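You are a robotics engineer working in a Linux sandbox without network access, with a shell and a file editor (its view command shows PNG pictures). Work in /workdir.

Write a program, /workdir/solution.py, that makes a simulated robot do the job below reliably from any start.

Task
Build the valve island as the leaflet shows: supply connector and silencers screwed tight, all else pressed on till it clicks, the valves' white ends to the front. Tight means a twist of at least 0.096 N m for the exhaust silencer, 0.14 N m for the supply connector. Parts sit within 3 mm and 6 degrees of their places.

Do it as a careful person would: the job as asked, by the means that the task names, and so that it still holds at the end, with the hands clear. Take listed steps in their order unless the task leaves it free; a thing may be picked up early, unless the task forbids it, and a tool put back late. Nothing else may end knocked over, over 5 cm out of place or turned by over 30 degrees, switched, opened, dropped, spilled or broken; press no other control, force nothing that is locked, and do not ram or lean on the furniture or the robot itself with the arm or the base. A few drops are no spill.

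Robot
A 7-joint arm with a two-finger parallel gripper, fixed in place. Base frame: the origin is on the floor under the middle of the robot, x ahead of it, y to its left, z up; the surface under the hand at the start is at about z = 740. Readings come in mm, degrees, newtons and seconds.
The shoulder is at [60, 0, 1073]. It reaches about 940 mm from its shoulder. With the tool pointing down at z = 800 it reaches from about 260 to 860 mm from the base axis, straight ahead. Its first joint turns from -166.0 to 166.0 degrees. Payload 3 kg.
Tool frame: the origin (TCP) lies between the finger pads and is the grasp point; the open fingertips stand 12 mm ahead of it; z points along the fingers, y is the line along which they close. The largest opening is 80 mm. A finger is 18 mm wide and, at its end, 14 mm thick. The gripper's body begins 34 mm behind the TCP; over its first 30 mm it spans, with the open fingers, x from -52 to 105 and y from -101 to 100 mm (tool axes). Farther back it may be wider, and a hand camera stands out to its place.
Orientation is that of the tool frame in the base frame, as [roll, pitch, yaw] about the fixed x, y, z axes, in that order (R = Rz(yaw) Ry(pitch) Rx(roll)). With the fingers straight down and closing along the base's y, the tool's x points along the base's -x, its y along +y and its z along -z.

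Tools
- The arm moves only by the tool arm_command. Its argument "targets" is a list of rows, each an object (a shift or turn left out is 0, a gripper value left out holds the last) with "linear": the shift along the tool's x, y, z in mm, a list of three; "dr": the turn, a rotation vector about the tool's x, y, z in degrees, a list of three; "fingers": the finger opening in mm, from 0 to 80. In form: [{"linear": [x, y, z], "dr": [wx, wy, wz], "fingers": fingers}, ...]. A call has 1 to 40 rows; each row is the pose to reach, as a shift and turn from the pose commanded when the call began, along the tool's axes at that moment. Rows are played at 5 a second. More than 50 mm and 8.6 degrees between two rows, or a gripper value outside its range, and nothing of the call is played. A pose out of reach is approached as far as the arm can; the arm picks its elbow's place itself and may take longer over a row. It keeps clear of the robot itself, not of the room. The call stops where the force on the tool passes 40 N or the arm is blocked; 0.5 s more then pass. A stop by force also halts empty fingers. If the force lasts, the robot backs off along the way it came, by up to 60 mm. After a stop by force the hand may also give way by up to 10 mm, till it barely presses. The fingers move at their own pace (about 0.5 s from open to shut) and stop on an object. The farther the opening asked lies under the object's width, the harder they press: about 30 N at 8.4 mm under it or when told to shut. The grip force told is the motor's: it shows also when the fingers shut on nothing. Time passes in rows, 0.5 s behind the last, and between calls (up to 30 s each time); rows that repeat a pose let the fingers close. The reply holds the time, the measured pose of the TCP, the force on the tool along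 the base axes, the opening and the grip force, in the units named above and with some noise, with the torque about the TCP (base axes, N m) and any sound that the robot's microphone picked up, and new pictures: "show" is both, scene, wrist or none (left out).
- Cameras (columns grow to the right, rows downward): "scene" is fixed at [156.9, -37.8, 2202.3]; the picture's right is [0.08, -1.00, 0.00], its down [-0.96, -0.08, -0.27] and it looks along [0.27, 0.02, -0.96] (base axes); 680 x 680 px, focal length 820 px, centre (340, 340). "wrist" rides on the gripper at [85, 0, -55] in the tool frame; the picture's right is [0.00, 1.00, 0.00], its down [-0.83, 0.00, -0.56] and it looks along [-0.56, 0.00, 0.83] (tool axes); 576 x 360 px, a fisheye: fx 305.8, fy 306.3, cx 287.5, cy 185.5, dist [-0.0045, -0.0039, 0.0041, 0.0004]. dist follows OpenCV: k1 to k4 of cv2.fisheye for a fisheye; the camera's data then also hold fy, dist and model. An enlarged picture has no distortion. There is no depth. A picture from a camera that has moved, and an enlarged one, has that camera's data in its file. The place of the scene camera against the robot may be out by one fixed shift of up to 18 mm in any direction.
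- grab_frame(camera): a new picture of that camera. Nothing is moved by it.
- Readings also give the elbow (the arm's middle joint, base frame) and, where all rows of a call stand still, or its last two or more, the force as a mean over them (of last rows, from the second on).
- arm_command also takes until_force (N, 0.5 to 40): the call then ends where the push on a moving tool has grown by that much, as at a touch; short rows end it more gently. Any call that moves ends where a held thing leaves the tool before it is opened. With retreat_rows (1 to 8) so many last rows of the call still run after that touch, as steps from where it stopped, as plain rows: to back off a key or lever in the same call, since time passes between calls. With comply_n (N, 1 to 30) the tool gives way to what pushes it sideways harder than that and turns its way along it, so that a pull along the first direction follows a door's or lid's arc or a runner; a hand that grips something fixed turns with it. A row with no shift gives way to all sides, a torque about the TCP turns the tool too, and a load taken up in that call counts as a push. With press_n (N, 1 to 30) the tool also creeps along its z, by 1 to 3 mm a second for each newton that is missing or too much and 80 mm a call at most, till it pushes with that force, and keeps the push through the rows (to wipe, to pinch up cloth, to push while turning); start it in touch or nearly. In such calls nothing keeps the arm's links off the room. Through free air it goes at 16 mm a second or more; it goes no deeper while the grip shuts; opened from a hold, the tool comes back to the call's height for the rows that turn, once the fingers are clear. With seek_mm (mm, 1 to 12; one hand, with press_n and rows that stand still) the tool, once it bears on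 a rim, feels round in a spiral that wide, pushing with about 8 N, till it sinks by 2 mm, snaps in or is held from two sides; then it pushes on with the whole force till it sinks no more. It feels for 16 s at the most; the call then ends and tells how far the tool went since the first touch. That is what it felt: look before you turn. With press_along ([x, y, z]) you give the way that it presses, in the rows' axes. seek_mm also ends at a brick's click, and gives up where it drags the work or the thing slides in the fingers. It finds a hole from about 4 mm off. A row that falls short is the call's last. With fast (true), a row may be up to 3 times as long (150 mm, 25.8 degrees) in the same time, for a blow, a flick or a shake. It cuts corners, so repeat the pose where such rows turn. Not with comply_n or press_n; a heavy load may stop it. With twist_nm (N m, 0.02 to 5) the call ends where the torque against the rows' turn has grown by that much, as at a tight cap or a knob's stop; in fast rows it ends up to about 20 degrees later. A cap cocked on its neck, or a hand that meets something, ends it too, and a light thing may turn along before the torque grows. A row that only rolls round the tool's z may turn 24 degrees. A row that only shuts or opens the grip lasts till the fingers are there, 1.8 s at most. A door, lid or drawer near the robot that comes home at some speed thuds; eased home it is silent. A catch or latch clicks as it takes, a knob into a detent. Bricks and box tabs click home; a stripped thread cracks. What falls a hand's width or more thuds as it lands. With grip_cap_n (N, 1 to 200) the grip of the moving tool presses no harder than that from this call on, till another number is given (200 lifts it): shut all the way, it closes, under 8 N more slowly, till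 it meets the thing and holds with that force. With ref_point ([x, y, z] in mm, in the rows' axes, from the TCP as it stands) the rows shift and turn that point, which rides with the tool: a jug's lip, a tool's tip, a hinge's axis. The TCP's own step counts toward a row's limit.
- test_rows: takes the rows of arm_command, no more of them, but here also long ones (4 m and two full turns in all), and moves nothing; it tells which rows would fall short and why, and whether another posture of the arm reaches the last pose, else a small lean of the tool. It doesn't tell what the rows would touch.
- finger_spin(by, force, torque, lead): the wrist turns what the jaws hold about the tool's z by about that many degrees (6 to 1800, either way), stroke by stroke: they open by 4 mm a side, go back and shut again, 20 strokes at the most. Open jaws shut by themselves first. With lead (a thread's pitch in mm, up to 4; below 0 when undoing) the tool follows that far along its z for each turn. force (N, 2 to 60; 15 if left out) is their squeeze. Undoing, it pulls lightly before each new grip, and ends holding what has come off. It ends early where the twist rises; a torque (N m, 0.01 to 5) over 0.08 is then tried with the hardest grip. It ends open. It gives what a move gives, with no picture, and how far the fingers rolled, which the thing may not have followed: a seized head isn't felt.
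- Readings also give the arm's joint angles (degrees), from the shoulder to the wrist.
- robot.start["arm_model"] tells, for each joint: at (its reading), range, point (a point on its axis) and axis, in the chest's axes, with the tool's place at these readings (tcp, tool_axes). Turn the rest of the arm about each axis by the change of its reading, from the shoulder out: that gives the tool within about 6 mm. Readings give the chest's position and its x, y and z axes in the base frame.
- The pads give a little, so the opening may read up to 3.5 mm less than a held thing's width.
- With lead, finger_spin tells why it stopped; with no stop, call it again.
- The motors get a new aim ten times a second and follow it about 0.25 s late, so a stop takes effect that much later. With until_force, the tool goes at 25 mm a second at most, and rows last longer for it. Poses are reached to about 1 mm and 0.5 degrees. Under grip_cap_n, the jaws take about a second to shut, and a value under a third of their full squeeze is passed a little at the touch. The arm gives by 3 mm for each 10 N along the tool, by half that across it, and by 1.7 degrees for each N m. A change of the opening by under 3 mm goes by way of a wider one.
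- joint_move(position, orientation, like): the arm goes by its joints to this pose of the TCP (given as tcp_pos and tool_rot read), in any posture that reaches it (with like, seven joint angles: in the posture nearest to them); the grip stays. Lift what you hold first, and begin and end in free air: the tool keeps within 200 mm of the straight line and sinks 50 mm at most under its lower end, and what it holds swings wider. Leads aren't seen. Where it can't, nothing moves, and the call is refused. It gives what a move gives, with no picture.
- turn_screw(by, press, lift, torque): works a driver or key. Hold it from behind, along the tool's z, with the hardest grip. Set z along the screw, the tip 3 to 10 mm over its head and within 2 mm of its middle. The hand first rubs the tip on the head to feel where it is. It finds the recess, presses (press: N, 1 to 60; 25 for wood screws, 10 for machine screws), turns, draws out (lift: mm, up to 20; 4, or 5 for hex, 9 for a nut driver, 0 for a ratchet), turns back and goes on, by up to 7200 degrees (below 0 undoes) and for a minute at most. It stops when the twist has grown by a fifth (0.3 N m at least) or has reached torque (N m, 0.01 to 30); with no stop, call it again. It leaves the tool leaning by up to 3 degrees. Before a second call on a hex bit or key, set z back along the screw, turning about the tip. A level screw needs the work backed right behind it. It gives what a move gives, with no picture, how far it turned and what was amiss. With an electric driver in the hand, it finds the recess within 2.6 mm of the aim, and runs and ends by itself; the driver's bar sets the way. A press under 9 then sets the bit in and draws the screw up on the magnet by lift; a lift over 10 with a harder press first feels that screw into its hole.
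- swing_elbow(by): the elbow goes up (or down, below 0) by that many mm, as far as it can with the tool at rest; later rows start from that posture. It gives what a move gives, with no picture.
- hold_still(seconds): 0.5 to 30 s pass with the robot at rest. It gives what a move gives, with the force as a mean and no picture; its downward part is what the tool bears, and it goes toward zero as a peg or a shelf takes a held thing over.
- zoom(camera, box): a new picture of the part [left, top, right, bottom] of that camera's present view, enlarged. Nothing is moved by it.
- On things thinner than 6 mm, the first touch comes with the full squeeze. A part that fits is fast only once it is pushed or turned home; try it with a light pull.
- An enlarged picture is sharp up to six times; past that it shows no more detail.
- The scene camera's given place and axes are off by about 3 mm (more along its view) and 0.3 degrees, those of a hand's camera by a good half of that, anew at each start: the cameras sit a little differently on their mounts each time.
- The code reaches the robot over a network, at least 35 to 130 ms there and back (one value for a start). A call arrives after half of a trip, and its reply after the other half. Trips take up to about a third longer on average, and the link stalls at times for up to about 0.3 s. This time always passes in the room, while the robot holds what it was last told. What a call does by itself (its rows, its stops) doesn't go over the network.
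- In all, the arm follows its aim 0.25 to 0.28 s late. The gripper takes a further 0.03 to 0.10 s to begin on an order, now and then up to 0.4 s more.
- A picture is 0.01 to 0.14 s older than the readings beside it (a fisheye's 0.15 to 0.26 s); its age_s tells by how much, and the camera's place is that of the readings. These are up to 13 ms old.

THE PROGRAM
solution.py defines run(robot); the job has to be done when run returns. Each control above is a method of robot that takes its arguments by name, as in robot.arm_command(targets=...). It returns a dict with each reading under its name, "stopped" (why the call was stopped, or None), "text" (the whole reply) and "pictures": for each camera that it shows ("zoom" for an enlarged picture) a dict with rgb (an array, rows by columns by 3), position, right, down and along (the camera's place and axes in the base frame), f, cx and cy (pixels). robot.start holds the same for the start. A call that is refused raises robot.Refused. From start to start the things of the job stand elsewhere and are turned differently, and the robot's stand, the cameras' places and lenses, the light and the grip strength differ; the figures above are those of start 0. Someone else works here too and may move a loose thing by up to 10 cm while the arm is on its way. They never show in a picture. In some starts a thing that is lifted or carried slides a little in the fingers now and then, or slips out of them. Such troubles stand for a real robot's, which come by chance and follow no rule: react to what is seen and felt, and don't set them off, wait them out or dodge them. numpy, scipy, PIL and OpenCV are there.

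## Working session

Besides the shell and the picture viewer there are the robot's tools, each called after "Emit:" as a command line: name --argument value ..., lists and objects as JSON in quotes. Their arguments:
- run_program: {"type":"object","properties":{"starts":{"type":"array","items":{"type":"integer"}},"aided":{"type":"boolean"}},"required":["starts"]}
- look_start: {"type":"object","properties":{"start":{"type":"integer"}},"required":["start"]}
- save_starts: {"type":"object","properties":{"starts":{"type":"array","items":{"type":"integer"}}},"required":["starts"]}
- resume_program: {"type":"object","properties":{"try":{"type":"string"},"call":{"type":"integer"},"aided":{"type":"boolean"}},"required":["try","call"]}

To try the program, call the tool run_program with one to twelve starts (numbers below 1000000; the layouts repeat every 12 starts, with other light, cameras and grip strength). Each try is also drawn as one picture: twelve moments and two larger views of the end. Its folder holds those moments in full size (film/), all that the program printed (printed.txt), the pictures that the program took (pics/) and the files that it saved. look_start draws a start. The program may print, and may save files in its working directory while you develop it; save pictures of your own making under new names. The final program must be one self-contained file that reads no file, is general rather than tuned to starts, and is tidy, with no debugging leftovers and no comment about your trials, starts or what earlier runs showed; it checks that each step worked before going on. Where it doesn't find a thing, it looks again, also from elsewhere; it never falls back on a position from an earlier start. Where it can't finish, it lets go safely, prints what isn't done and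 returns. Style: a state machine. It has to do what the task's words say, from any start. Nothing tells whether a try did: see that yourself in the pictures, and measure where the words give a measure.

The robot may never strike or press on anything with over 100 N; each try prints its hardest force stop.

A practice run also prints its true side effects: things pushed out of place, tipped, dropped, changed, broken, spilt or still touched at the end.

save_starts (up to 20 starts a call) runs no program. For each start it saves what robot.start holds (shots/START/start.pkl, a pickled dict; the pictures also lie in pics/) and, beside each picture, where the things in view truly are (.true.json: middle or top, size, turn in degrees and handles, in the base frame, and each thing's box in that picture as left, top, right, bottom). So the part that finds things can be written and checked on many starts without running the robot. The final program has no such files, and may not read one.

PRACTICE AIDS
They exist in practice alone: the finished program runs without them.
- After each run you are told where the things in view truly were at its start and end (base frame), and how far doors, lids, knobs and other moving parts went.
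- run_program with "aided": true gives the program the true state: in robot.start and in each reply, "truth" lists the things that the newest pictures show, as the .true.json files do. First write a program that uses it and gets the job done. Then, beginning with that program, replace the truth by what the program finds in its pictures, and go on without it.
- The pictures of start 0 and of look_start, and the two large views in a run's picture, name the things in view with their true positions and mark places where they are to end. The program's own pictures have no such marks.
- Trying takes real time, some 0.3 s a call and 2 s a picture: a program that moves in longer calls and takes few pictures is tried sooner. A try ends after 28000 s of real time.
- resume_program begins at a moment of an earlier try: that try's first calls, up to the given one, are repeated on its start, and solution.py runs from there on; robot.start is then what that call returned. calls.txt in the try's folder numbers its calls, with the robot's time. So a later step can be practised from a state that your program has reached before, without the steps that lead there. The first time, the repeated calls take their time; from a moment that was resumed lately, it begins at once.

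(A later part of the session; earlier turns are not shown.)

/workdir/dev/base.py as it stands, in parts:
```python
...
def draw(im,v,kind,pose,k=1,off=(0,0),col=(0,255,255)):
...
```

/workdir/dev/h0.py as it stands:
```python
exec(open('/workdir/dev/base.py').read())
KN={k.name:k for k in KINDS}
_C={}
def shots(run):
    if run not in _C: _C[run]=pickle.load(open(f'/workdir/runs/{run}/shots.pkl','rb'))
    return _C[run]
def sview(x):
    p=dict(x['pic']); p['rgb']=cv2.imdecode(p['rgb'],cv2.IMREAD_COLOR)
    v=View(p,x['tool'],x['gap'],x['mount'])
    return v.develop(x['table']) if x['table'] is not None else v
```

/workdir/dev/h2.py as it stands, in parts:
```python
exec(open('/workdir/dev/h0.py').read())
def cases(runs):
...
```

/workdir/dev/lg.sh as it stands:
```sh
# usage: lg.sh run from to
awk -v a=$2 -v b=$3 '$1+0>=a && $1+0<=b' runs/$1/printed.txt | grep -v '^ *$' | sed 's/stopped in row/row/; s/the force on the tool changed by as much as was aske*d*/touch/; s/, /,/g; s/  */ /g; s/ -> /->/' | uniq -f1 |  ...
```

Emit:
run_program --starts '[49,50,53,59,61,62,65,71]' --aided true

```text
start 49: the program ran to its end; ended at 235 s after 155 calls; force stops 0; side effects: none; picture: runs/016_start49/film.png
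truly, at the start (base frame, mm): double valve middle [608.0, 427.0, 764.0], turned -89.0 degrees; single valve middle [589.0, 484.0, 763.0], turned 148.0 degrees; blanking cover middle [457.0, 296.0, 749.0], turned 47.0 degrees; single valve middle [621.0, 310.0, 761.0], turned -98.0 degrees; double valve middle [609.0, 385.0, 764.0], turned 91.0 degrees; solenoid coil middle [715.0, 169.0, 757.0], turned 63.0 degrees; hose fitting middle [501.0, -111.0, 755.0], turned 112.0 degrees; solenoid coil middle [347.0, 58.0, 757.0], turned -118.0 degrees; hose fitting middle [498.0, 47.0, 755.0], turned -146.0 degrees; solenoid coil middle [327.0, 291.0, 757.0], turned 36.0 degrees; hose fitting middle [512.0, -176.0, 755.0], turned 109.0 degrees; solenoid coil middle [705.0, 84.0, 757.0], turned -127.0 degrees; hose fitting middle [602.0, -397.0, 755.0], turned -48.0 degrees; exhaust silencer middle [598.0, -120.0, 767.0], turned 142.0 degrees; exhaust silencer middle [613.0, -248.0, 771.0], turned -90.0 degrees; supply connector middle [613.0, -308.0, 768.0], turned -90.0 degrees
truly, at the end (base frame, mm): double valve middle [608.0, 427.0, 764.0], turned -89.0 degrees; single valve middle [589.0, 484.0, 763.0], turned 148.0 degrees; blanking cover middle [457.0, 296.0, 749.0], turned 47.0 degrees; single valve middle [621.0, 310.0, 761.0], turned -98.0 degrees; double valve middle [609.0, 385.0, 764.0], turned 91.0 degrees; solenoid coil middle [626.0, 74.0, 787.0], turned 90.0 degrees; hose fitting middle [501.0, -111.0, 755.0], turned 112.0 degrees; solenoid coil middle [626.0, 6.0, 787.0], turned -90.0 degrees; hose fitting middle [498.0, 47.0, 755.0], turned -146.0 degrees; solenoid coil middle [626.0, -28.0, 787.0], turned -90.0 degrees; hose fitting middle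 [512.0, -176.0, 755.0], turned 109.0 degrees; solenoid coil middle [626.0, 108.0, 787.0], turned 90.0 degrees; hose fitting middle [602.0, -397.0, 755.0], turned -48.0 degrees; exhaust silencer middle [598.0, -120.0, 767.0], turned 142.0 degrees; exhaust silencer middle [613.0, -248.0, 771.0], turned -90.0 degrees; supply connector middle [613.0, -308.0, 768.0], turned -90.0 degrees
p 19.2 
   211 VAR jump [(1.6, 19.2, 0.1, 'pop')] off [-0.22, -0.1, -1.16] rot [-0.2, -0.1, 0.3] F [0.8, -0.2, 1.1] gap 19.2
   212 press -> confirm (0.0s #37) 
   213 confirm -> next_step (0.1s #38) done True err[0.0, -0.3, 0.3] dyaw -0.1 tilt 0.0/0
   213 next_step -> feel_top (0.0s #38) === solenoid coil station 4 try 2 J[-22.0, 26.0, 19.0, 124.0, -16.0, 32.0, 8.0]
   222    > arm_ {'until_force': 12} | stopped in row 10: the force on the tool changed by as much as was asked; the commanded pose now lies on the r | snap | p [626.0, 5.9, 816.5] F [0.4, -0.2, 1.2] T [-0.02, 0.04, -0.01] gap 0.1 
   224 feel_top -> next_step (0.0s #38) 
   224 next_step -> feel_top (0.0s #38) === solenoid coil station 5 try 2 J[-36.0, 28.0, 36.0, 123.0, -27.0, 37.0, -71.0]
   230    > arm_ {'until_force': 12} | stopped in row 10: the force on the tool changed by as much as was asked; the commanded pose now lies on the r |  | p [625.2, -29.1, 816.4] F [-0.9, -0.4, 0.4] T [-0.04, 0.04, -0.03] gap 0.1 
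   232 feel_top -> next_step (0.0s #38) 
   235 inspect ->  (0.1s #39) 
The valve island is built.

start 50: the program ran to its end; ended at 271 s after 170 calls; force stops 0; side effects: none; picture: runs/016_start50/film.png
truly, at the start (base frame, mm): double valve middle [226.0, 767.0, 764.0], turned 168.0 degrees; single valve middle [60.0, 772.0, 756.0], turned -81.0 degrees; blanking cover middle [387.0, 633.0, 749.0], turned -35.0 degrees; single valve middle [301.0, 680.0, 761.0], turned -47.0 degrees; double valve middle [273.0, 711.0, 764.0], turned 133.0 degrees; solenoid coil middle [149.0, 704.0, 757.0], turned 133.0 degrees; hose fitting middle [572.0, 211.0, 755.0], turned 98.0 degrees; solenoid coil middle [218.0, 608.0, 757.0], turned -55.0 degrees; hose fitting middle [785.0, 339.0, 755.0], turned -100.0 degrees; solenoid coil middle [510.0, 578.0, 757.0], turned -28.0 degrees; hose fitting middle [668.0, 435.0, 755.0], turned -164.0 degrees; solenoid coil middle [414.0, 364.0, 757.0], turned 142.0 degrees; hose fitting middle [849.0, 257.0, 755.0], turned 56.0 degrees; exhaust silencer middle [672.0, 336.0, 771.0], turned -45.0 degrees; exhaust silencer middle [715.0, 293.0, 771.0], turned -45.0 degrees; supply connector middle [757.0, 251.0, 768.0], turned -45.0 degrees
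truly, at the end (base frame, mm): double valve middle [226.0, 767.0, 764.0], turned 168.0 degrees; single valve middle [60.0, 772.0, 756.0], turned -81.0 degrees; blanking cover middle [387.0, 633.0, 749.0], turned -35.0 degrees; single valve middle [301.0, 680.0, 761.0], turned -47.0 degrees; double valve middle [273.0, 711.0, 764.0], turned 133.0 degrees; solenoid coil middle [569.0, 458.0, 787.0], turned 134.0 degrees; hose fitting middle [572.0, 211.0, 755.0], turned 98.0 degrees; solenoid coil middle [544.0, 482.0, 787.0], turned -45.0 degrees; hose fitting middle [785.0, 339.0, 755.0], turned -100.0 degrees; solenoid coil middle [472.0, 554.0, 787.0], turned -45.0 degrees; hose fitting middle [668.0, 435.0, 755.0], turned -164.0 degrees; solenoid coil middle [496.0, 530.0, 787.0], turned 135.0 degrees; hose fitting middle [849.0, 257.0, 755.0], turned 56.0 degrees; exhaust silencer middle [672.0, 336.0, 771.0], turned -45.0 degrees; exhaust silencer middle [715.0, 293.0, 771.0], turned -45.0 degrees; supply connector middle [757.0, 251.0, 768.0], turned -45.0 degrees
244 VAR two [(1.5, 17.6, 9.8, ''), (1.6, 18.6, 0.0, 'pop')] off [0.48, 0.25, 0.13] rot [0.1, -0.1, -0.2] F [0.5, -0.5, 0.4] gap 18.6
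   245 press -> confirm (0.0s #44) 
   247 confirm -> next_step (0.1s #45) done True err[-0.5, 0.2, 0.4] dyaw 1.0 tilt 0.0/0
   247 next_step -> feel_top (0.0s #45) === solenoid coil station 4 try 2 J[49.0, 41.0, -8.0, 95.0, 8.0, 45.0, -8.0]
   256    > arm_ {'until_force': 12} | stopped in row 11: the force on the tool changed by as much as was asked; the commanded pose now lies on the r | snap | p [544.2, 482.2, 816.4] F [-1.3, -1.3, 1.3] T [-0.03, 0.03, -0.03] gap 0.0 
   258 feel_top -> next_step (0.0s #45) 
   258 next_step -> feel_top (0.0s #45) === solenoid coil station 5 try 2 J[38.0, 39.0, 8.0, 95.0, -8.0, 46.0, -85.0]
   265    > arm_ {'until_force': 12} | stopped in row 11: the force on the tool changed by as much as was asked; the commanded pose now lies on the r |  | p [568.4, 457.9, 816.5] F [-0.8, 0.1, -0.1] T [0.01, 0.0, 0.03] gap 0.0 
   267 feel_top -> next_step (0.0s #45) 
   270 inspect ->  (0.1s #46) 
The valve island is built.

start 53: the program ran to its end; ended at 261 s after 169 calls; force stops 0; side effects: none; picture: runs/016_start53/film.png
truly, at the start (base frame, mm): double valve middle [569.0, 290.0, 764.0], turned -90.0 degrees; single valve middle [571.0, 391.0, 756.0], turned 77.0 degrees; blanking cover middle [750.0, 244.0, 749.0], turned -137.0 degrees; single valve middle [569.0, 206.0, 761.0], turned -90.0 degrees; double valve middle [586.0, 251.0, 764.0], turned -108.0 degrees; solenoid coil middle [465.0, 256.0, 757.0], turned -120.0 degrees; hose fitting middle [526.0, -500.0, 755.0], turned 176.0 degrees; solenoid coil middle [482.0, -11.0, 757.0], turned 3.0 degrees; hose fitting middle [456.0, -85.0, 755.0], turned 166.0 degrees; solenoid coil middle [697.0, 88.0, 757.0], turned -90.0 degrees; hose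 fitting middle [771.0, -305.0, 755.0], turned -150.0 degrees; solenoid coil middle [599.0, 157.0, 762.0], turned -89.0 degrees; hose fitting middle [704.0, -384.0, 755.0], turned 33.0 degrees; exhaust silencer middle [617.0, -297.0, 771.0], turned -94.0 degrees; exhaust silencer middle [612.0, -357.0, 771.0], turned -94.0 degrees; supply connector middle [608.0, -416.0, 768.0], turned -94.0 degrees
truly, at the end (base frame, mm): double valve middle [569.0, 290.0, 764.0], turned -90.0 degrees; single valve middle [571.0, 391.0, 756.0], turned 77.0 degrees; blanking cover middle [750.0, 244.0, 749.0], turned -137.0 degrees; single valve middle [569.0, 206.0, 761.0], turned -90.0 degrees; double valve middle [586.0, 251.0, 764.0], turned -108.0 degrees; solenoid coil middle [626.0, -128.0, 787.0], turned -90.0 degrees; hose fitting middle [526.0, -500.0, 755.0], turned 176.0 degrees; solenoid coil middle [626.0, -26.0, 787.0], turned -89.0 degrees; hose fitting middle [456.0, -85.0, 755.0], turned 166.0 degrees; solenoid coil middle [626.0, 8.0, 787.0], turned -90.0 degrees; hose fitting middle [771.0, -305.0, 755.0], turned -150.0 degrees; solenoid coil middle [626.0, -94.0, 787.0], turned -90.0 degrees; hose fitting middle [704.0, -384.0, 755.0], turned 33.0 degrees; exhaust silencer middle [617.0, -297.0, 771.0], turned -94.0 degrees; exhaust silencer middle [612.0, -357.0, 771.0], turned -94.0 degrees; supply connector middle [608.0, -416.0, 768.0], turned -94.0 degrees
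02] gap 18.7 
   236 VAR moving [(True, 18.7, 'pop')] off [0.34, 0.01, 0.05] rot [-0.0, 0.0, 0.0] F [0.0, -0.7, -0.1] gap 18.7
   237 press -> confirm (0.0s #44) 
   238 confirm -> next_step (0.1s #45) done True err[0.1, -0.1, 0.3] dyaw 0.0 tilt 0.0/0
   238 next_step -> feel_top (0.0s #45) === solenoid coil station 4 try 2 J[-19.0, 26.0, 6.0, 121.0, -5.0, 33.0, -10.0]
   248    > arm_ {'until_force': 12} | stopped in row 11: the force on the tool changed by as much as was asked; the commanded pose now lies on the r | snap | p [626.7, -93.8, 816.5] F [-0.2, -1.3, 0.9] T [0.01, 0.0, 0.02] gap 0.2 
   249 feel_top -> next_step (0.0s #45) 
   249 next_step -> feel_top (0.0s #45) === solenoid coil station 5 try 2 J[-32.0, 26.0, 22.0, 122.0, -16.0, 35.0, -88.0]
   256    > arm_ {'until_force': 12} | stopped in row 10: the force on the tool changed by as much as was asked; the commanded pose now lies on the r |  | p [625.9, -127.8, 816.4] F [-0.1, 0.1, 1.3] T [0.02, 0.02, -0.01] gap 0.2 
   257 feel_top -> next_step (0.0s #45) 
   261 inspect ->  (0.1s #46) 
The valve island is built.

start 59: the program ran to its end; ended at 276 s after 187 calls; force stops 0; side effects: none; picture: runs/016_start59/film.png
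truly, at the start (base frame, mm): double valve middle [120.0, 667.0, 764.0], turned -18.0 degrees; single valve middle [80.0, 680.0, 761.0], turned 162.0 degrees; blanking cover middle [459.0, 609.0, 749.0], turned -2.0 degrees; single valve middle [248.0, 632.0, 761.0], turned -48.0 degrees; double valve middle [151.0, 639.0, 766.0], turned 166.0 degrees; solenoid coil middle [272.0, 803.0, 757.0], turned -170.0 degrees; hose fitting middle [524.0, 288.0, 755.0], turned 105.0 degrees; solenoid coil middle [431.0, 673.0, 757.0], turned -14.0 degrees; hose fitting middle [461.0, 290.0, 755.0], turned -108.0 degrees; solenoid coil middle [280.0, 462.0, 757.0], turned -74.0 degrees; hose fitting middle [525.0, 545.0, 755.0], turned -92.0 degrees; solenoid coil middle [394.0, 339.0, 757.0], turned 126.0 degrees; hose fitting middle [281.0, 334.0, 755.0], turned 47.0 degrees; exhaust silencer middle [634.0, 450.0, 762.0], turned -36.0 degrees; exhaust silencer middle [700.0, 292.0, 771.0], turned -47.0 degrees; supply connector middle [741.0, 248.0, 768.0], turned -47.0 degrees
truly, at the end (base frame, mm): double valve middle [120.0, 667.0, 764.0], turned -18.0 degrees; single valve middle [80.0, 680.0, 761.0], turned 162.0 degrees; blanking cover middle [459.0, 609.0, 749.0], turned -2.0 degrees; single valve middle [248.0, 632.0, 761.0], turned -48.0 degrees; double valve middle [151.0, 639.0, 766.0], turned 166.0 degrees; solenoid coil middle [536.0, 167.0, 757.0], turned 136.0 degrees; hose fitting middle [524.0, 288.0, 755.0], turned 105.0 degrees; solenoid coil middle [401.0, 555.0, 787.0], turned -45.0 degrees; hose fitting middle [461.0, 290.0, 755.0], turned -108.0 degrees; solenoid coil middle [425.0, 530.0, 787.0], turned -45.0 degrees; hose fitting middle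 [525.0, 545.0, 755.0], turned -92.0 degrees; solenoid coil middle [474.0, 482.0, 787.0], turned 135.0 degrees; hose fitting middle [281.0, 334.0, 755.0], turned 47.0 degrees; exhaust silencer middle [634.0, 450.0, 762.0], turned -36.0 degrees; exhaust silencer middle [700.0, 292.0, 771.0], turned -47.0 degrees; supply connector middle [741.0, 248.0, 768.0], turned -47.0 degrees
7.4
   244 set_down -> examine (0.0s #44) 
   248 examine -> choose_grip (0.8s #46) [-124.5, -308.8, -19.0] tilt 92 s0.78 err[1.0, 0.3, -0.6] dyaw 31.8 tilt 92.2/90 loose 13
   248 choose_grip -> pick (0.5s #46) cost 14.8 seated False w 18 open 25.0 rel 34.0 at [-9.6, 0.0, 35.6] lean 40 roll -6/26 reach 660/353
   258 feel_hold ->  (0.1s #48) held c[3.94, -0.06, 20.13] r[0.0, 0.1, -0.0] s1.00 true-in-tool [4.4, 0.1, 20.1] tilt 90 gap 17.7
   260 pick -> carry (0.2s #48) 
   265 check_hold -> True (0.1s #49) same held c[3.94, -0.06, 20.13] r[0.0, 0.1, -0.0] s1.00 true-in-tool [4.5, 1.2, 19.9] tilt 2 ownTilt 0 gap 17.7
   265 carry -> set_down (0.2s #49) 
   270    > arm_ {'until_force': 3} | stopped in row 7: the force on the tool changed by as much as was asked; the commanded pose now lies on the ro |  | p [529.1, 159.7, 775.9] F [0.8, 0.3, 0.5] T [0.0, 0.01, 0.0] gap 17.7 
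   270 sink ->  (0.0s #49) off [0.33, -1.59, 0.54] rot [-0.2, 0.1, -0.0] F [0.8, 0.3, 0.5] gap 17.7
   273 set_down -> next_step (0.0s #49) 
   276 inspect ->  (0.1s #50) 
Not done: solenoid coil on station 5

start 61: the program ran to its end; ended at 232 s after 158 calls; force stops 0; side effects: none; picture: runs/016_start61/film.png
truly, at the start (base frame, mm): double valve middle [608.0, 427.0, 764.0], turned -89.0 degrees; single valve middle [589.0, 484.0, 763.0], turned 148.0 degrees; blanking cover middle [457.0, 296.0, 749.0], turned 47.0 degrees; single valve middle [621.0, 310.0, 761.0], turned -98.0 degrees; double valve middle [609.0, 385.0, 764.0], turned 91.0 degrees; solenoid coil middle [715.0, 169.0, 757.0], turned 63.0 degrees; hose fitting middle [501.0, -111.0, 755.0], turned 112.0 degrees; solenoid coil middle [347.0, 58.0, 757.0], turned -118.0 degrees; hose fitting middle [498.0, 46.0, 755.0], turned -146.0 degrees; solenoid coil middle [327.0, 291.0, 757.0], turned 36.0 degrees; hose fitting middle [512.0, -176.0, 755.0], turned 109.0 degrees; solenoid coil middle [705.0, 83.0, 757.0], turned -127.0 degrees; hose fitting middle [602.0, -397.0, 755.0], turned -48.0 degrees; exhaust silencer middle [598.0, -120.0, 767.0], turned 142.0 degrees; exhaust silencer middle [613.0, -248.0, 771.0], turned -90.0 degrees; supply connector middle [613.0, -308.0, 768.0], turned -90.0 degrees
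truly, at the end (base frame, mm): double valve middle [608.0, 427.0, 764.0], turned -89.0 degrees; single valve middle [589.0, 484.0, 763.0], turned 148.0 degrees; blanking cover middle [457.0, 296.0, 749.0], turned 47.0 degrees; single valve middle [621.0, 310.0, 761.0], turned -98.0 degrees; double valve middle [609.0, 385.0, 764.0], turned 91.0 degrees; solenoid coil middle [626.0, 74.0, 787.0], turned 90.0 degrees; hose fitting middle [501.0, -111.0, 755.0], turned 112.0 degrees; solenoid coil middle [626.0, 6.0, 787.0], turned -90.0 degrees; hose fitting middle [498.0, 46.0, 755.0], turned -146.0 degrees; solenoid coil middle [626.0, -28.0, 787.0], turned -90.0 degrees; hose fitting middle [512.0, -176.0, 755.0], turned 109.0 degrees; solenoid coil middle [626.0, 108.0, 787.0], turned 90.0 degrees; hose fitting middle [602.0, -397.0, 755.0], turned -48.0 degrees; exhaust silencer middle [598.0, -120.0, 767.0], turned 142.0 degrees; exhaust silencer middle [613.0, -248.0, 771.0], turned -90.0 degrees; supply connector middle [613.0, -308.0, 768.0], turned -90.0 degrees
02] gap 19.2 
   208 VAR moving [(True, 19.2, 'pop')] off [0.41, -0.16, -2.44] rot [-0.1, 0.1, 0.2] F [0.3, 0.1, 0.1] gap 19.2
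   209 press -> confirm (0.0s #37) 
   210 confirm -> next_step (0.1s #38) done True err[0.2, -0.4, 0.3] dyaw -0.1 tilt 0.0/0
   210 next_step -> feel_top (0.0s #38) === solenoid coil station 4 try 2 J[54.0, 44.0, -57.0, 120.0, 53.0, 47.0, -37.0]
   219    > arm_ {'until_force': 12} | stopped in row 10: the force on the tool changed by as much as was asked; the commanded pose now lies on the r | snap | p [627.1, 4.9, 816.5] F [0.2, 0.4, 0.7] T [0.01, 0.01, -0.01] gap 0.5 
   220 feel_top -> next_step (0.0s #38) 
   220 next_step -> feel_top (0.0s #38) === solenoid coil station 5 try 2 J[46.0, 32.0, -45.0, 122.0, 36.0, 40.0, -114.0]
   227    > arm_ {'until_force': 12} | stopped in row 10: the force on the tool changed by as much as was asked; the commanded pose now lies on the r |  | p [626.6, -28.3, 816.7] F [-0.2, -0.4, 1.1] T [0.05, -0.03, 0.01] gap 0.5 
   229 feel_top -> next_step (0.0s #38) 
   232 inspect ->  (0.1s #39) 
The valve island is built.

start 62: the program ran to its end; ended at 249 s after 171 calls; force stops 0; side effects: none; picture: runs/016_start62/film.png
truly, at the start (base frame, mm): double valve middle [226.0, 767.0, 764.0], turned 168.0 degrees; single valve middle [60.0, 772.0, 756.0], turned -81.0 degrees; blanking cover middle [387.0, 633.0, 749.0], turned -35.0 degrees; single valve middle [301.0, 680.0, 761.0], turned -47.0 degrees; double valve middle [273.0, 711.0, 764.0], turned 133.0 degrees; solenoid coil middle [149.0, 704.0, 757.0], turned 133.0 degrees; hose fitting middle [572.0, 211.0, 755.0], turned 98.0 degrees; solenoid coil middle [218.0, 608.0, 757.0], turned -55.0 degrees; hose fitting middle [785.0, 339.0, 755.0], turned -100.0 degrees; solenoid coil middle [510.0, 578.0, 757.0], turned -28.0 degrees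; hose fitting middle [668.0, 435.0, 755.0], turned -164.0 degrees; solenoid coil middle [414.0, 364.0, 757.0], turned 142.0 degrees; hose fitting middle [849.0, 257.0, 755.0], turned 56.0 degrees; exhaust silencer middle [672.0, 336.0, 771.0], turned -45.0 degrees; exhaust silencer middle [715.0, 293.0, 771.0], turned -45.0 degrees; supply connector middle [757.0, 251.0, 768.0], turned -45.0 degrees
truly, at the end (base frame, mm): double valve middle [226.0, 767.0, 764.0], turned 168.0 degrees; single valve middle [60.0, 772.0, 756.0], turned -81.0 degrees; blanking cover middle [387.0, 633.0, 749.0], turned -35.0 degrees; single valve middle [301.0, 680.0, 761.0], turned -47.0 degrees; double valve middle [273.0, 711.0, 764.0], turned 133.0 degrees; solenoid coil middle [569.0, 458.0, 787.0], turned 135.0 degrees; hose fitting middle [572.0, 211.0, 755.0], turned 98.0 degrees; solenoid coil middle [544.0, 482.0, 787.0], turned -45.0 degrees; hose fitting middle [785.0, 339.0, 755.0], turned -100.0 degrees; solenoid coil middle [472.0, 554.0, 787.0], turned -45.0 degrees; hose fitting middle [668.0, 435.0, 755.0], turned -164.0 degrees; solenoid coil middle [496.0, 530.0, 787.0], turned 135.0 degrees; hose fitting middle [849.0, 257.0, 755.0], turned 56.0 degrees; exhaust silencer middle [672.0, 336.0, 771.0], turned -45.0 degrees; exhaust silencer middle [715.0, 293.0, 771.0], turned -45.0 degrees; supply connector middle [757.0, 251.0, 768.0], turned -45.0 degrees
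AR two [(1.4, 17.9, 8.7, ''), (1.5, 18.5, 0.0, 'pop')] off [0.26, 0.01, -0.65] rot [0.2, -0.0, -0.0] F [0.3, -0.6, 1.0] gap 18.5
   226 press -> confirm (0.0s #44) 
   227 confirm -> next_step (0.1s #45) done True err[-0.4, 0.6, 0.3] dyaw 0.1 tilt 0.0/0
   227 next_step -> feel_top (0.0s #45) === solenoid coil station 4 try 2 J[27.0, 42.0, 17.0, 94.0, -16.0, 46.0, 6.0]
   236    > arm_ {'until_force': 12} | stopped in row 11: the force on the tool changed by as much as was asked; the commanded pose now lies on the r | snap | p [544.1, 481.8, 816.2] F [-0.3, -1.7, 2.0] T [-0.02, -0.02, 0.01] gap 0.0 
   238 feel_top -> next_step (0.0s #45) 
   238 next_step -> feel_top (0.0s #45) === solenoid coil station 5 try 2 J[17.0, 45.0, 33.0, 94.0, -30.0, 50.0, -73.0]
   244    > arm_ {'until_force': 12} | stopped in row 11: the force on the tool changed by as much as was asked; the commanded pose now lies on the r |  | p [568.3, 458.7, 816.5] F [-1.1, -0.1, 0.5] T [0.01, 0.01, 0.03] gap 0.0 
   246 feel_top -> next_step (0.0s #45) 
   249 inspect ->  (0.1s #46) 
The valve island is built.

start 65: the program ran to its end; ended at 234 s after 154 calls; force stops 0; side effects: none; picture: runs/016_start65/film.png
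truly, at the start (base frame, mm): double valve middle [569.0, 290.0, 764.0], turned -90.0 degrees; single valve middle [571.0, 391.0, 756.0], turned 77.0 degrees; blanking cover middle [750.0, 244.0, 749.0], turned -137.0 degrees; single valve middle [569.0, 206.0, 761.0], turned -90.0 degrees; double valve middle [586.0, 251.0, 764.0], turned -108.0 degrees; solenoid coil middle [465.0, 256.0, 757.0], turned -120.0 degrees; hose fitting middle [526.0, -500.0, 755.0], turned 176.0 degrees; solenoid coil middle [482.0, -11.0, 757.0], turned 3.0 degrees; hose fitting middle [456.0, -85.0, 755.0], turned 166.0 degrees; solenoid coil middle [697.0, 88.0, 757.0], turned -90.0 degrees; hose fitting middle [771.0, -305.0, 755.0], turned -150.0 degrees; solenoid coil middle [599.0, 157.0, 762.0], turned -89.0 degrees; hose fitting middle [704.0, -384.0, 755.0], turned 33.0 degrees; exhaust silencer middle [617.0, -297.0, 771.0], turned -94.0 degrees; exhaust silencer middle [612.0, -357.0, 771.0], turned -94.0 degrees; supply connector middle [608.0, -416.0, 768.0], turned -94.0 degrees
truly, at the end (base frame, mm): double valve middle [569.0, 290.0, 764.0], turned -90.0 degrees; single valve middle [571.0, 391.0, 756.0], turned 77.0 degrees; blanking cover middle [750.0, 244.0, 749.0], turned -137.0 degrees; single valve middle [569.0, 206.0, 761.0], turned -90.0 degrees; double valve middle [586.0, 251.0, 764.0], turned -108.0 degrees; solenoid coil middle [626.0, -128.0, 787.0], turned -90.0 degrees; hose fitting middle [526.0, -500.0, 755.0], turned 176.0 degrees; solenoid coil middle [626.0, -26.0, 787.0], turned -90.0 degrees; hose fitting middle [456.0, -85.0, 755.0], turned 166.0 degrees; solenoid coil middle [626.0, 8.0, 787.0], turned -90.0 degrees; hose fitting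 middle [771.0, -305.0, 755.0], turned -150.0 degrees; solenoid coil middle [626.0, -94.0, 787.0], turned -90.0 degrees; hose fitting middle [704.0, -384.0, 755.0], turned 33.0 degrees; exhaust silencer middle [617.0, -297.0, 771.0], turned -94.0 degrees; exhaust silencer middle [612.0, -357.0, 771.0], turned -94.0 degrees; supply connector middle [608.0, -416.0, 768.0], turned -94.0 degrees
19.1 
   209 VAR ramp [(2.2, 19.1, 0.1, 'pop')] off [-0.05, 0.33, -0.22] rot [-0.0, -0.1, -0.2] F [-0.1, -0.5, 0.3] gap 19.1
   211 press -> confirm (0.0s #37) 
   212 confirm -> next_step (0.1s #38) done True err[0.2, 0.2, 0.4] dyaw 0.1 tilt 0.0/0
   212 next_step -> feel_top (0.0s #38) === solenoid coil station 4 try 2 J[-26.0, 27.0, 13.0, 120.0, -10.0, 34.0, -6.0]
   221    > arm_ {'until_force': 12} | stopped in row 10: the force on the tool changed by as much as was asked; the commanded pose now lies on the r | snap | p [625.2, -93.9, 816.4] F [-1.1, 0.0, 0.5] T [-0.02, 0.06, 0.02] gap 0.0 
   222 feel_top -> next_step (0.0s #38) 
   222 next_step -> feel_top (0.0s #38) === solenoid coil station 5 try 2 J[-39.0, 26.0, 29.0, 122.0, -21.0, 36.0, -86.0]
   229    > arm_ {'until_force': 12} | stopped in row 11: the force on the tool changed by as much as was asked; the commanded pose now lies on the r |  | p [627.0, -127.0, 816.5] F [-1.4, 0.0, 1.1] T [-0.02, 0.03, -0.03] gap 0.0 
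   230 feel_top -> next_step (0.0s #38) 
   234 inspect ->  (0.1s #39) 
The valve island is built.

start 71: the program ran to its end; ended at 229 s after 154 calls; force stops 0; side effects: none; picture: runs/016_start71/film.png
truly, at the start (base frame, mm): double valve middle [120.0, 667.0, 764.0], turned -18.0 degrees; single valve middle [80.0, 680.0, 761.0], turned 162.0 degrees; blanking cover middle [459.0, 609.0, 749.0], turned -2.0 degrees; single valve middle [248.0, 632.0, 761.0], turned -48.0 degrees; double valve middle [151.0, 639.0, 766.0], turned 166.0 degrees; solenoid coil middle [272.0, 802.0, 757.0], turned -170.0 degrees; hose fitting middle [525.0, 288.0, 755.0], turned 105.0 degrees; solenoid coil middle [431.0, 672.0, 757.0], turned -14.0 degrees; hose fitting middle [461.0, 290.0, 755.0], turned -108.0 degrees; solenoid coil middle [281.0, 462.0, 757.0], turned -74.0 degrees; hose fitting middle [525.0, 545.0, 755.0], turned -92.0 degrees; solenoid coil middle [394.0, 339.0, 757.0], turned 126.0 degrees; hose fitting middle [281.0, 334.0, 755.0], turned 47.0 degrees; exhaust silencer middle [634.0, 450.0, 762.0], turned -36.0 degrees; exhaust silencer middle [700.0, 291.0, 771.0], turned -47.0 degrees; supply connector middle [741.0, 247.0, 768.0], turned -47.0 degrees
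truly, at the end (base frame, mm): double valve middle [120.0, 667.0, 764.0], turned -18.0 degrees; single valve middle [80.0, 680.0, 761.0], turned 162.0 degrees; blanking cover middle [459.0, 609.0, 749.0], turned -2.0 degrees; single valve middle [248.0, 632.0, 761.0], turned -48.0 degrees; double valve middle [151.0, 639.0, 766.0], turned 166.0 degrees; solenoid coil middle [498.0, 458.0, 787.0], turned 135.0 degrees; hose fitting middle [525.0, 288.0, 755.0], turned 105.0 degrees; solenoid coil middle [402.0, 554.0, 787.0], turned -45.0 degrees; hose fitting middle [461.0, 290.0, 755.0], turned -108.0 degrees; solenoid coil middle [426.0, 530.0, 787.0], turned -45.0 degrees; hose fitting middle [525.0, 545.0, 755.0], turned -92.0 degrees; solenoid coil middle [474.0, 482.0, 787.0], turned 135.0 degrees; hose fitting middle [281.0, 334.0, 755.0], turned 47.0 degrees; exhaust silencer middle [634.0, 450.0, 762.0], turned -36.0 degrees; exhaust silencer middle [700.0, 291.0, 771.0], turned -47.0 degrees; supply connector middle [741.0, 247.0, 768.0], turned -47.0 degrees
ap 19.3 
   204 VAR jump [(1.6, 19.3, 0.1, 'pop')] off [-0.64, -1.29, -3.15] rot [-0.0, -0.1, -0.1] F [0.3, -0.2, 2.2] gap 19.3
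   205 press -> confirm (0.0s #37) 
   206 confirm -> next_step (0.1s #38) done True err[-0.3, 0.2, 0.4] dyaw -0.1 tilt 0.0/0
   206 next_step -> feel_top (0.0s #38) === solenoid coil station 4 try 2 J[41.0, 30.0, 4.0, 122.0, -13.0, 8.0, 12.0]
   216    > arm_ {'until_force': 12} | stopped in row 9: the force on the tool changed by as much as was asked; the commanded pose now lies on the ro |  | p [474.2, 483.0, 816.7] F [-0.6, -0.4, 0.1] T [-0.01, 0.01, 0.0] gap 0.1 
   217 feel_top -> next_step (0.0s #38) 
   217 next_step -> feel_top (0.0s #38) === solenoid coil station 5 try 2 J[23.0, 36.0, 29.0, 107.0, -24.0, 43.0, -70.0]
   224    > arm_ {'until_force': 12} | stopped in row 12: the force on the tool changed by as much as was asked; the commanded pose now lies on the r | snap | p [497.4, 458.9, 816.5] F [-0.8, -0.6, 0.7] T [-0.03, 0.04, 0.01] gap 0.1 
   226 feel_top -> next_step (0.0s #38) 
   229 inspect ->  (0.1s #39) 
The valve island is built.
```

```bash
cd /workdir; for d in runs/016_*; do echo $d; grep 'VAR' $d/printed.txt | sed 's/, /,/g; s/  */ /g; s/rot.*F/F/' | cut -c1-150; done
```

```text
runs/016_start49
 122 VAR twowide [(1.4,17.5,9.7,''),(1.0,20.7,0.0,'pop')] off [0.31,0.14,-0.2] F [-0.2,-1.1,0.4] gap 20.7
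 211 VAR jump [(1.6,19.2,0.1,'pop')] off [-0.22,-0.1,-1.16] F [0.8,-0.2,1.1] gap 19.2
runs/016_start50
 147 VAR jump [(1.8,19.3,0.0,'pop')] off [-0.41,-0.11,-0.46] F [0.4,-0.6,0.5] gap 19.3
 244 VAR two [(1.5,17.6,9.8,''),(1.6,18.6,0.0,'pop')] off [0.48,0.25,0.13] F [0.5,-0.5,0.4] gap 18.6
runs/016_start53
 148 VAR fine [(6.1,19.1,0.0,'pop')] off [1.1,0.29,0.09] F [0.1,-0.1,0.2] gap 19.1
 236 VAR moving [(True,18.7,'pop')] off [0.34,0.01,0.05] F [0.0,-0.7,-0.1] gap 18.7
runs/016_start59
 114 VAR jump [(1.7,19.6,0.1,'pop')] off [0.14,-0.5,0.1] F [0.5,-0.6,0.4] gap 19.6
runs/016_start61
 120 VAR two [(1.0,17.8,7.1,''),(1.0,19.4,0.1,'pop')] off [-0.2,-0.23,-0.36] F [-0.2,-0.8,0.5] gap 19.4
 208 VAR moving [(True,19.2,'pop')] off [0.41,-0.16,-2.44] F [0.3,0.1,0.1] gap 19.2
runs/016_start62
 136 VAR jump [(1.3,19.2,0.0,'pop')] off [-0.08,-0.05,-2.74] F [0.3,-0.8,2.0] gap 19.2
 224 VAR two [(1.4,17.9,8.7,''),(1.5,18.5,0.0,'pop')] off [0.26,0.01,-0.65] F [0.3,-0.6,1.0] gap 18.5
runs/016_start65
 121 VAR jump [(1.7,18.9,1.5,'pop')] off [-0.27,0.58,-0.06] F [1.1,-2.1,0.8] gap 18.9
 209 VAR ramp [(2.2,19.1,0.1,'pop')] off [-0.05,0.33,-0.22] F [-0.1,-0.5,0.3] gap 19.1
runs/016_start71
 118 VAR ramp [(2.0,19.6,0.1,'pop')] off [-0.08,-0.14,0.81] F [0.3,-1.0,0.4] gap 19.6
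 204 VAR jump [(1.6,19.3,0.1,'pop')] off [-0.64,-1.29,-3.15] F [0.3,-0.2,2.2] gap 19.3
```

```bash
cd /workdir; sh dev/lg.sh 016_start59 170 250 200 | grep -v 'next_step->'; sh dev/lg.sh 014_start56 283 296 200 | head -20
```

```text
 170 press->confirm (0.0s #31) 
 171 confirm->next_step (0.1s #32) done True err[-0.4,0.8,0.4] dyaw 0.1 tilt 0.0/0
 177 examine->choose_grip (0.4s #34) [124.6,334.7,-13.0] tilt 0 s0.91 err[0.2,-0.0,0.4] dyaw -0.6 tilt 0.0/0 loose 13
 177 choose_grip->pick (0.1s #34) cost 14.3 seated True w 18 open 34.0 rel 19.7 at [0.0,0.0,35.0] lean 20 roll 24/-1 reach 695/491
 185 feel_hold->(0.1s #36) held c[5.94,-0.01,16.8] r[0.0,-0.4,-0.0] s1.00 true-in-tool [6.0,0.2,17.0] tilt 0 gap 17.4
 186 pick->carry (0.2s #36) 
 190 check_hold->False (0.2s #37) SLID held c[6.51,-0.11,15.5] r[0.1,2.7,-0.1] s0.55 true-in-tool [6.0,-0.4,16.6] tilt 0 ownTilt 3 gap 17.4
 190 carry->recover (0.2s #37) 
 192 recover->carry (0.1s #37) 
 196 check_hold->False (0.2s #38) SLID held c[-2.0,-0.07,32.31] r[-0.0,31.0,-0.0] s0.80 true-in-tool [6.1,-0.2,16.8] tilt 3 ownTilt 31 gap 17.4
 196 carry->recover (0.2s #38) 
 198 recover->carry (1.5s #38) 
 203 check_hold->True (0.2s #39) SLID held c[-2.0,-0.07,32.31] r[-0.0,-0.0,0.0] s0.80 true-in-tool [6.3,-0.0,16.7] tilt 56 ownTilt 91 gap 17.4
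 203 carry->set_down (0.2s #39) 
 209 sink->(0.0s #39) off [-0.72,-1.62,-6.51] rot [-0.1,0.1,-0.1] F [0.3,0.8,-0.2] gap 17.4
 212 set_down->examine (0.0s #39) 
 218 examine->choose_grip (0.8s #41) [-116.2,-316.5,-18.0] tilt 90 s0.86 err[0.3,-0.3,0.4] dyaw 60.7 tilt 90.0/90 loose 13
 218 choose_grip->pick (6.5s #41) cost 6.7 seated False w 18 open 34.0 rel 34.0 at [-7.2,0.0,32.0] lean 90 roll -2/-4 reach 471/460
 232 feel_hold->(0.1s #43) held c[15.96,0.02,6.85] r[0.0,-0.1,0.0] s1.00 true-in-tool [16.7,0.4,7.1] tilt 90 gap 17.4
 234 pick->carry (0.2s #43) 
 236 check_hold->True (0.2s #44) same held c[15.96,0.02,6.85] r[0.0,-0.1,0.0] s1.00 true-in-tool [16.6,0.2,7.1] tilt 90 ownTilt 90 gap 17.4
 236 carry->set_down (0.2s #44) 
 241 > arm_ {'until_force': 3} | row 7: touch; the commanded pose now lies on the ro | | p [567.0,176.3,759.1] F [-0.7,0.1,0.5] T [-0.01,0.04,0.01] gap 17.4 
 241 sink->(0.0s #44) off [0.43,-0.0,-0.2] rot [0.2,-0.3,-0.0] F [-0.7,0.1,0.5] gap 17.4
 244 set_down->examine (0.0s #44) 
 248 examine->choose_grip (0.8s #46) [-124.5,-308.8,-19.0] tilt 92 s0.78 err[1.0,0.3,-0.6] dyaw 31.8 tilt 92.2/90 loose 13
 248 choose_grip->pick (0.5s #46) cost 14.8 seated False w 18 open 25.0 rel 34.0 at [-9.6,0.0,35.6] lean 40 roll -6/26 reach 660/353
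 292 > fing {'by': 360,'force': 15,'torque': 0.14,'lead': 1.5} | | | p [599.5,342.0,798.6] F [0.1,0.0,-0.8] T [0.01,0.0,0.0] gap 28.6 360.0
```

```bash
cd /workdir; cat dev/h2.py dev/h3.py dev/mont.py; cat > dev/h6.py <<'E'
exec(open('/workdir/dev/h0.py').read())
ims=[]
for run,i in eval(sys.argv[1]):
    x=shots(run)[i]; v=sview(x); kind=KN[x['kind']]
    held=x['held'] if x['held'] is not None else inv(x['tool'])@x['thing']
    pose=v.tool@held
    im=np.ascontiguousarray(v.rgb[:,:,::-1]); k=400/im.shape[0]; im=cv2.resize(im,(400,400))
    im=np.uint8(255*(im/255.)**0.7)
    draw(im,v,kind,pose,k); cv2.putText(im,f'{run[4:]} {i}',(5,15),0,0.5,(0,0,255),1)
    ims.append(im)
while len(ims)%4: ims.append(np.zeros_like(ims[0]))
cv2.imwrite('/workdir/v/h6.png',np.vstack([np.hstack(ims[i:i+4]) for i in range(0,len(ims),4)]))
E
python3 dev/h6.py "[('016_start59',35),('016_start59',36),('016_start59',37),('016_start59',38),('014_start55',101),('014_start55',102),('014_start57',129),('014_start57',130),('014_start57',131),('014_start56',97),('014_start56',98),('014_start58',72)]"
```

```text
exec(open('/workdir/dev/h0.py').read())
def cases(runs):
    out=[]
    for run in runs:
        S=shots(run); n={}
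        for i,x in enumerate(S):
            if x['tag']=='carry' and S[i-1]['tag']=='pick' and x['held'] is not None:
                key=(x['kind'],round(x['gap']/3),round(angle(x['hold'][:3,2],-UP))); n[key]=n.get(key,0)+1
                if n[key]<=4: out.append((run,i,x))
    return out
def gframe(tool):
    way=unit(UP-tool[:3,1]*tool[2,1]); fr=tool.copy(); fr[:3,:3]=np.column_stack([np.cross(tool[:3,1],way),tool[:3,1],way]); return fr@np.eye(4)
if __name__=='__main__':
  for run,i,x in cases(['010_start24','010_start33']):
    v=sview(x); k=KN[x['kind']]; nom=v.tool@x['held']; fr=gframe(v.tool); line=f"{run[-2:]} {i:3d} {k.name[:8]} g{x['gap']:.0f} l{angle(x['hold'][:3,2],-UP):.0f}"
    for slack,re in (([0.3,0.15,0.2,0.3,0.3,0.3],(1.0,0.6)),([0.3,0.15,3,0.3,6,0.3],(3,1.5,0.8,0.6)),([2,0.15,2,0.3,6,0.3],(3,1.5,0.8,0.6))):
        p,su=fit_edges([v],k,nom,slack,re,fr); d=inv(fr)@p@inv(nom)@fr; foot=fr[:3,:3].T@(p[:3,3]-nom[:3,3])
        line+=f" | foot {foot[0]:5.1f},{foot[2]:5.1f} th {rotvec(d)[1]:5.1f} su {su:.2f} li {likeness([v],Thing(k,p)):.2f}"
    print(line)
exec(open('/workdir/dev/h2.py').read().split("if __name__")[0])
rng=np.random.default_rng(1); res={}
for run,i,x in cases(['010_start24','010_start33']):
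    v=sview(x); k=KN[x['kind']]; true=v.tool@x['held']; fr=pad_frame(v.tool); line=f"{run[-2:]} {i:3d} {k.name[:6]} g{x['gap']:.0f} l{angle(x['hold'][:3,2],-UP):.0f}"
    for dx,dz,th in ((0,0,0),(0,3,0),(0,7,0),(0,0,8),(0,3,-15),(3,0,0),(-4,4,25)):
        nom=fr@inv(shift(dx,0,-dz)@turn(y=th))@inv(fr)@true
        h=Thing(k,inv(v.tool)@nom); r=locate_held(v,h); p=v.tool@r.pose
        foot=fr[:3,:3].T@(p[:3,3]-true[:3,3]); t=rotvec(inv(fr)@p@inv(true)@fr)[1]
        line+=' |   same      ' if r is h else f" |{foot[0]:4.1f},{foot[2]:4.1f},{t:3.0f}"
    print(line)
import sys,pickle,cv2,numpy as np
def mont(ims,cols,size=None):
    ims=[cv2.resize(i,(size,int(size*i.shape[0]/i.shape[1])),interpolation=cv2.INTER_AREA) if size else i for i in ims]
    h=max(i.shape[0] for i in ims); w=max(i.shape[1] for i in ims)
    rows=(len(ims)+cols-1)//cols
    out=np.zeros((rows*h,cols*w,3),np.uint8)
    for k,i in enumerate(ims): out[k//cols*h:k//cols*h+i.shape[0],k%cols*w:k%cols*w+i.shape[1]]=i
    return out
if __name__=='__main__':
    S=pickle.load(open(sys.argv[1],'rb'))
    S=S['shots'] if isinstance(S,dict) else S
    idx=eval(sys.argv[2]); cols=int(sys.argv[3]); size=int(sys.argv[5]) if len(sys.argv)>5 else None
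    ims=[]
    for i in idx:
        im=S[i]['pic']['rgb'][:,:,::-1].copy(); cv2.putText(im,f"{i} {S[i]['tag']}",(4,18),0,.6,(0,255,255),1); ims.append(im)
    cv2.imwrite(sys.argv[4],mont(ims,cols,size))Traceback (most recent call last):
  File "/workdir/dev/h6.py", line 4, in <module>
    x=shots(run)[i]; v=sview(x); kind=KN[x['kind']]
      ~~~~~^^^^^
  File "<string>", line 5, in shots
FileNotFoundError: [Errno 2] No such file or directory: '/workdir/runs/016_start59/shots.pkl'
```

View /workdir/v/h6.png

```text
The path /workdir/v/h6.png does not exist. Please provide a valid path.
```

```bash
cd /workdir; python3 dev/h6.py "[('014_start49',76),('014_start49',77),('014_start57',105),('014_start57',106),('014_start55',101),('014_start55',102),('014_start57',129),('014_start57',130),('014_start57',131),('014_start56',97),('014_start56',98),('014_start58',72)]"
```

```text
(no output)
```

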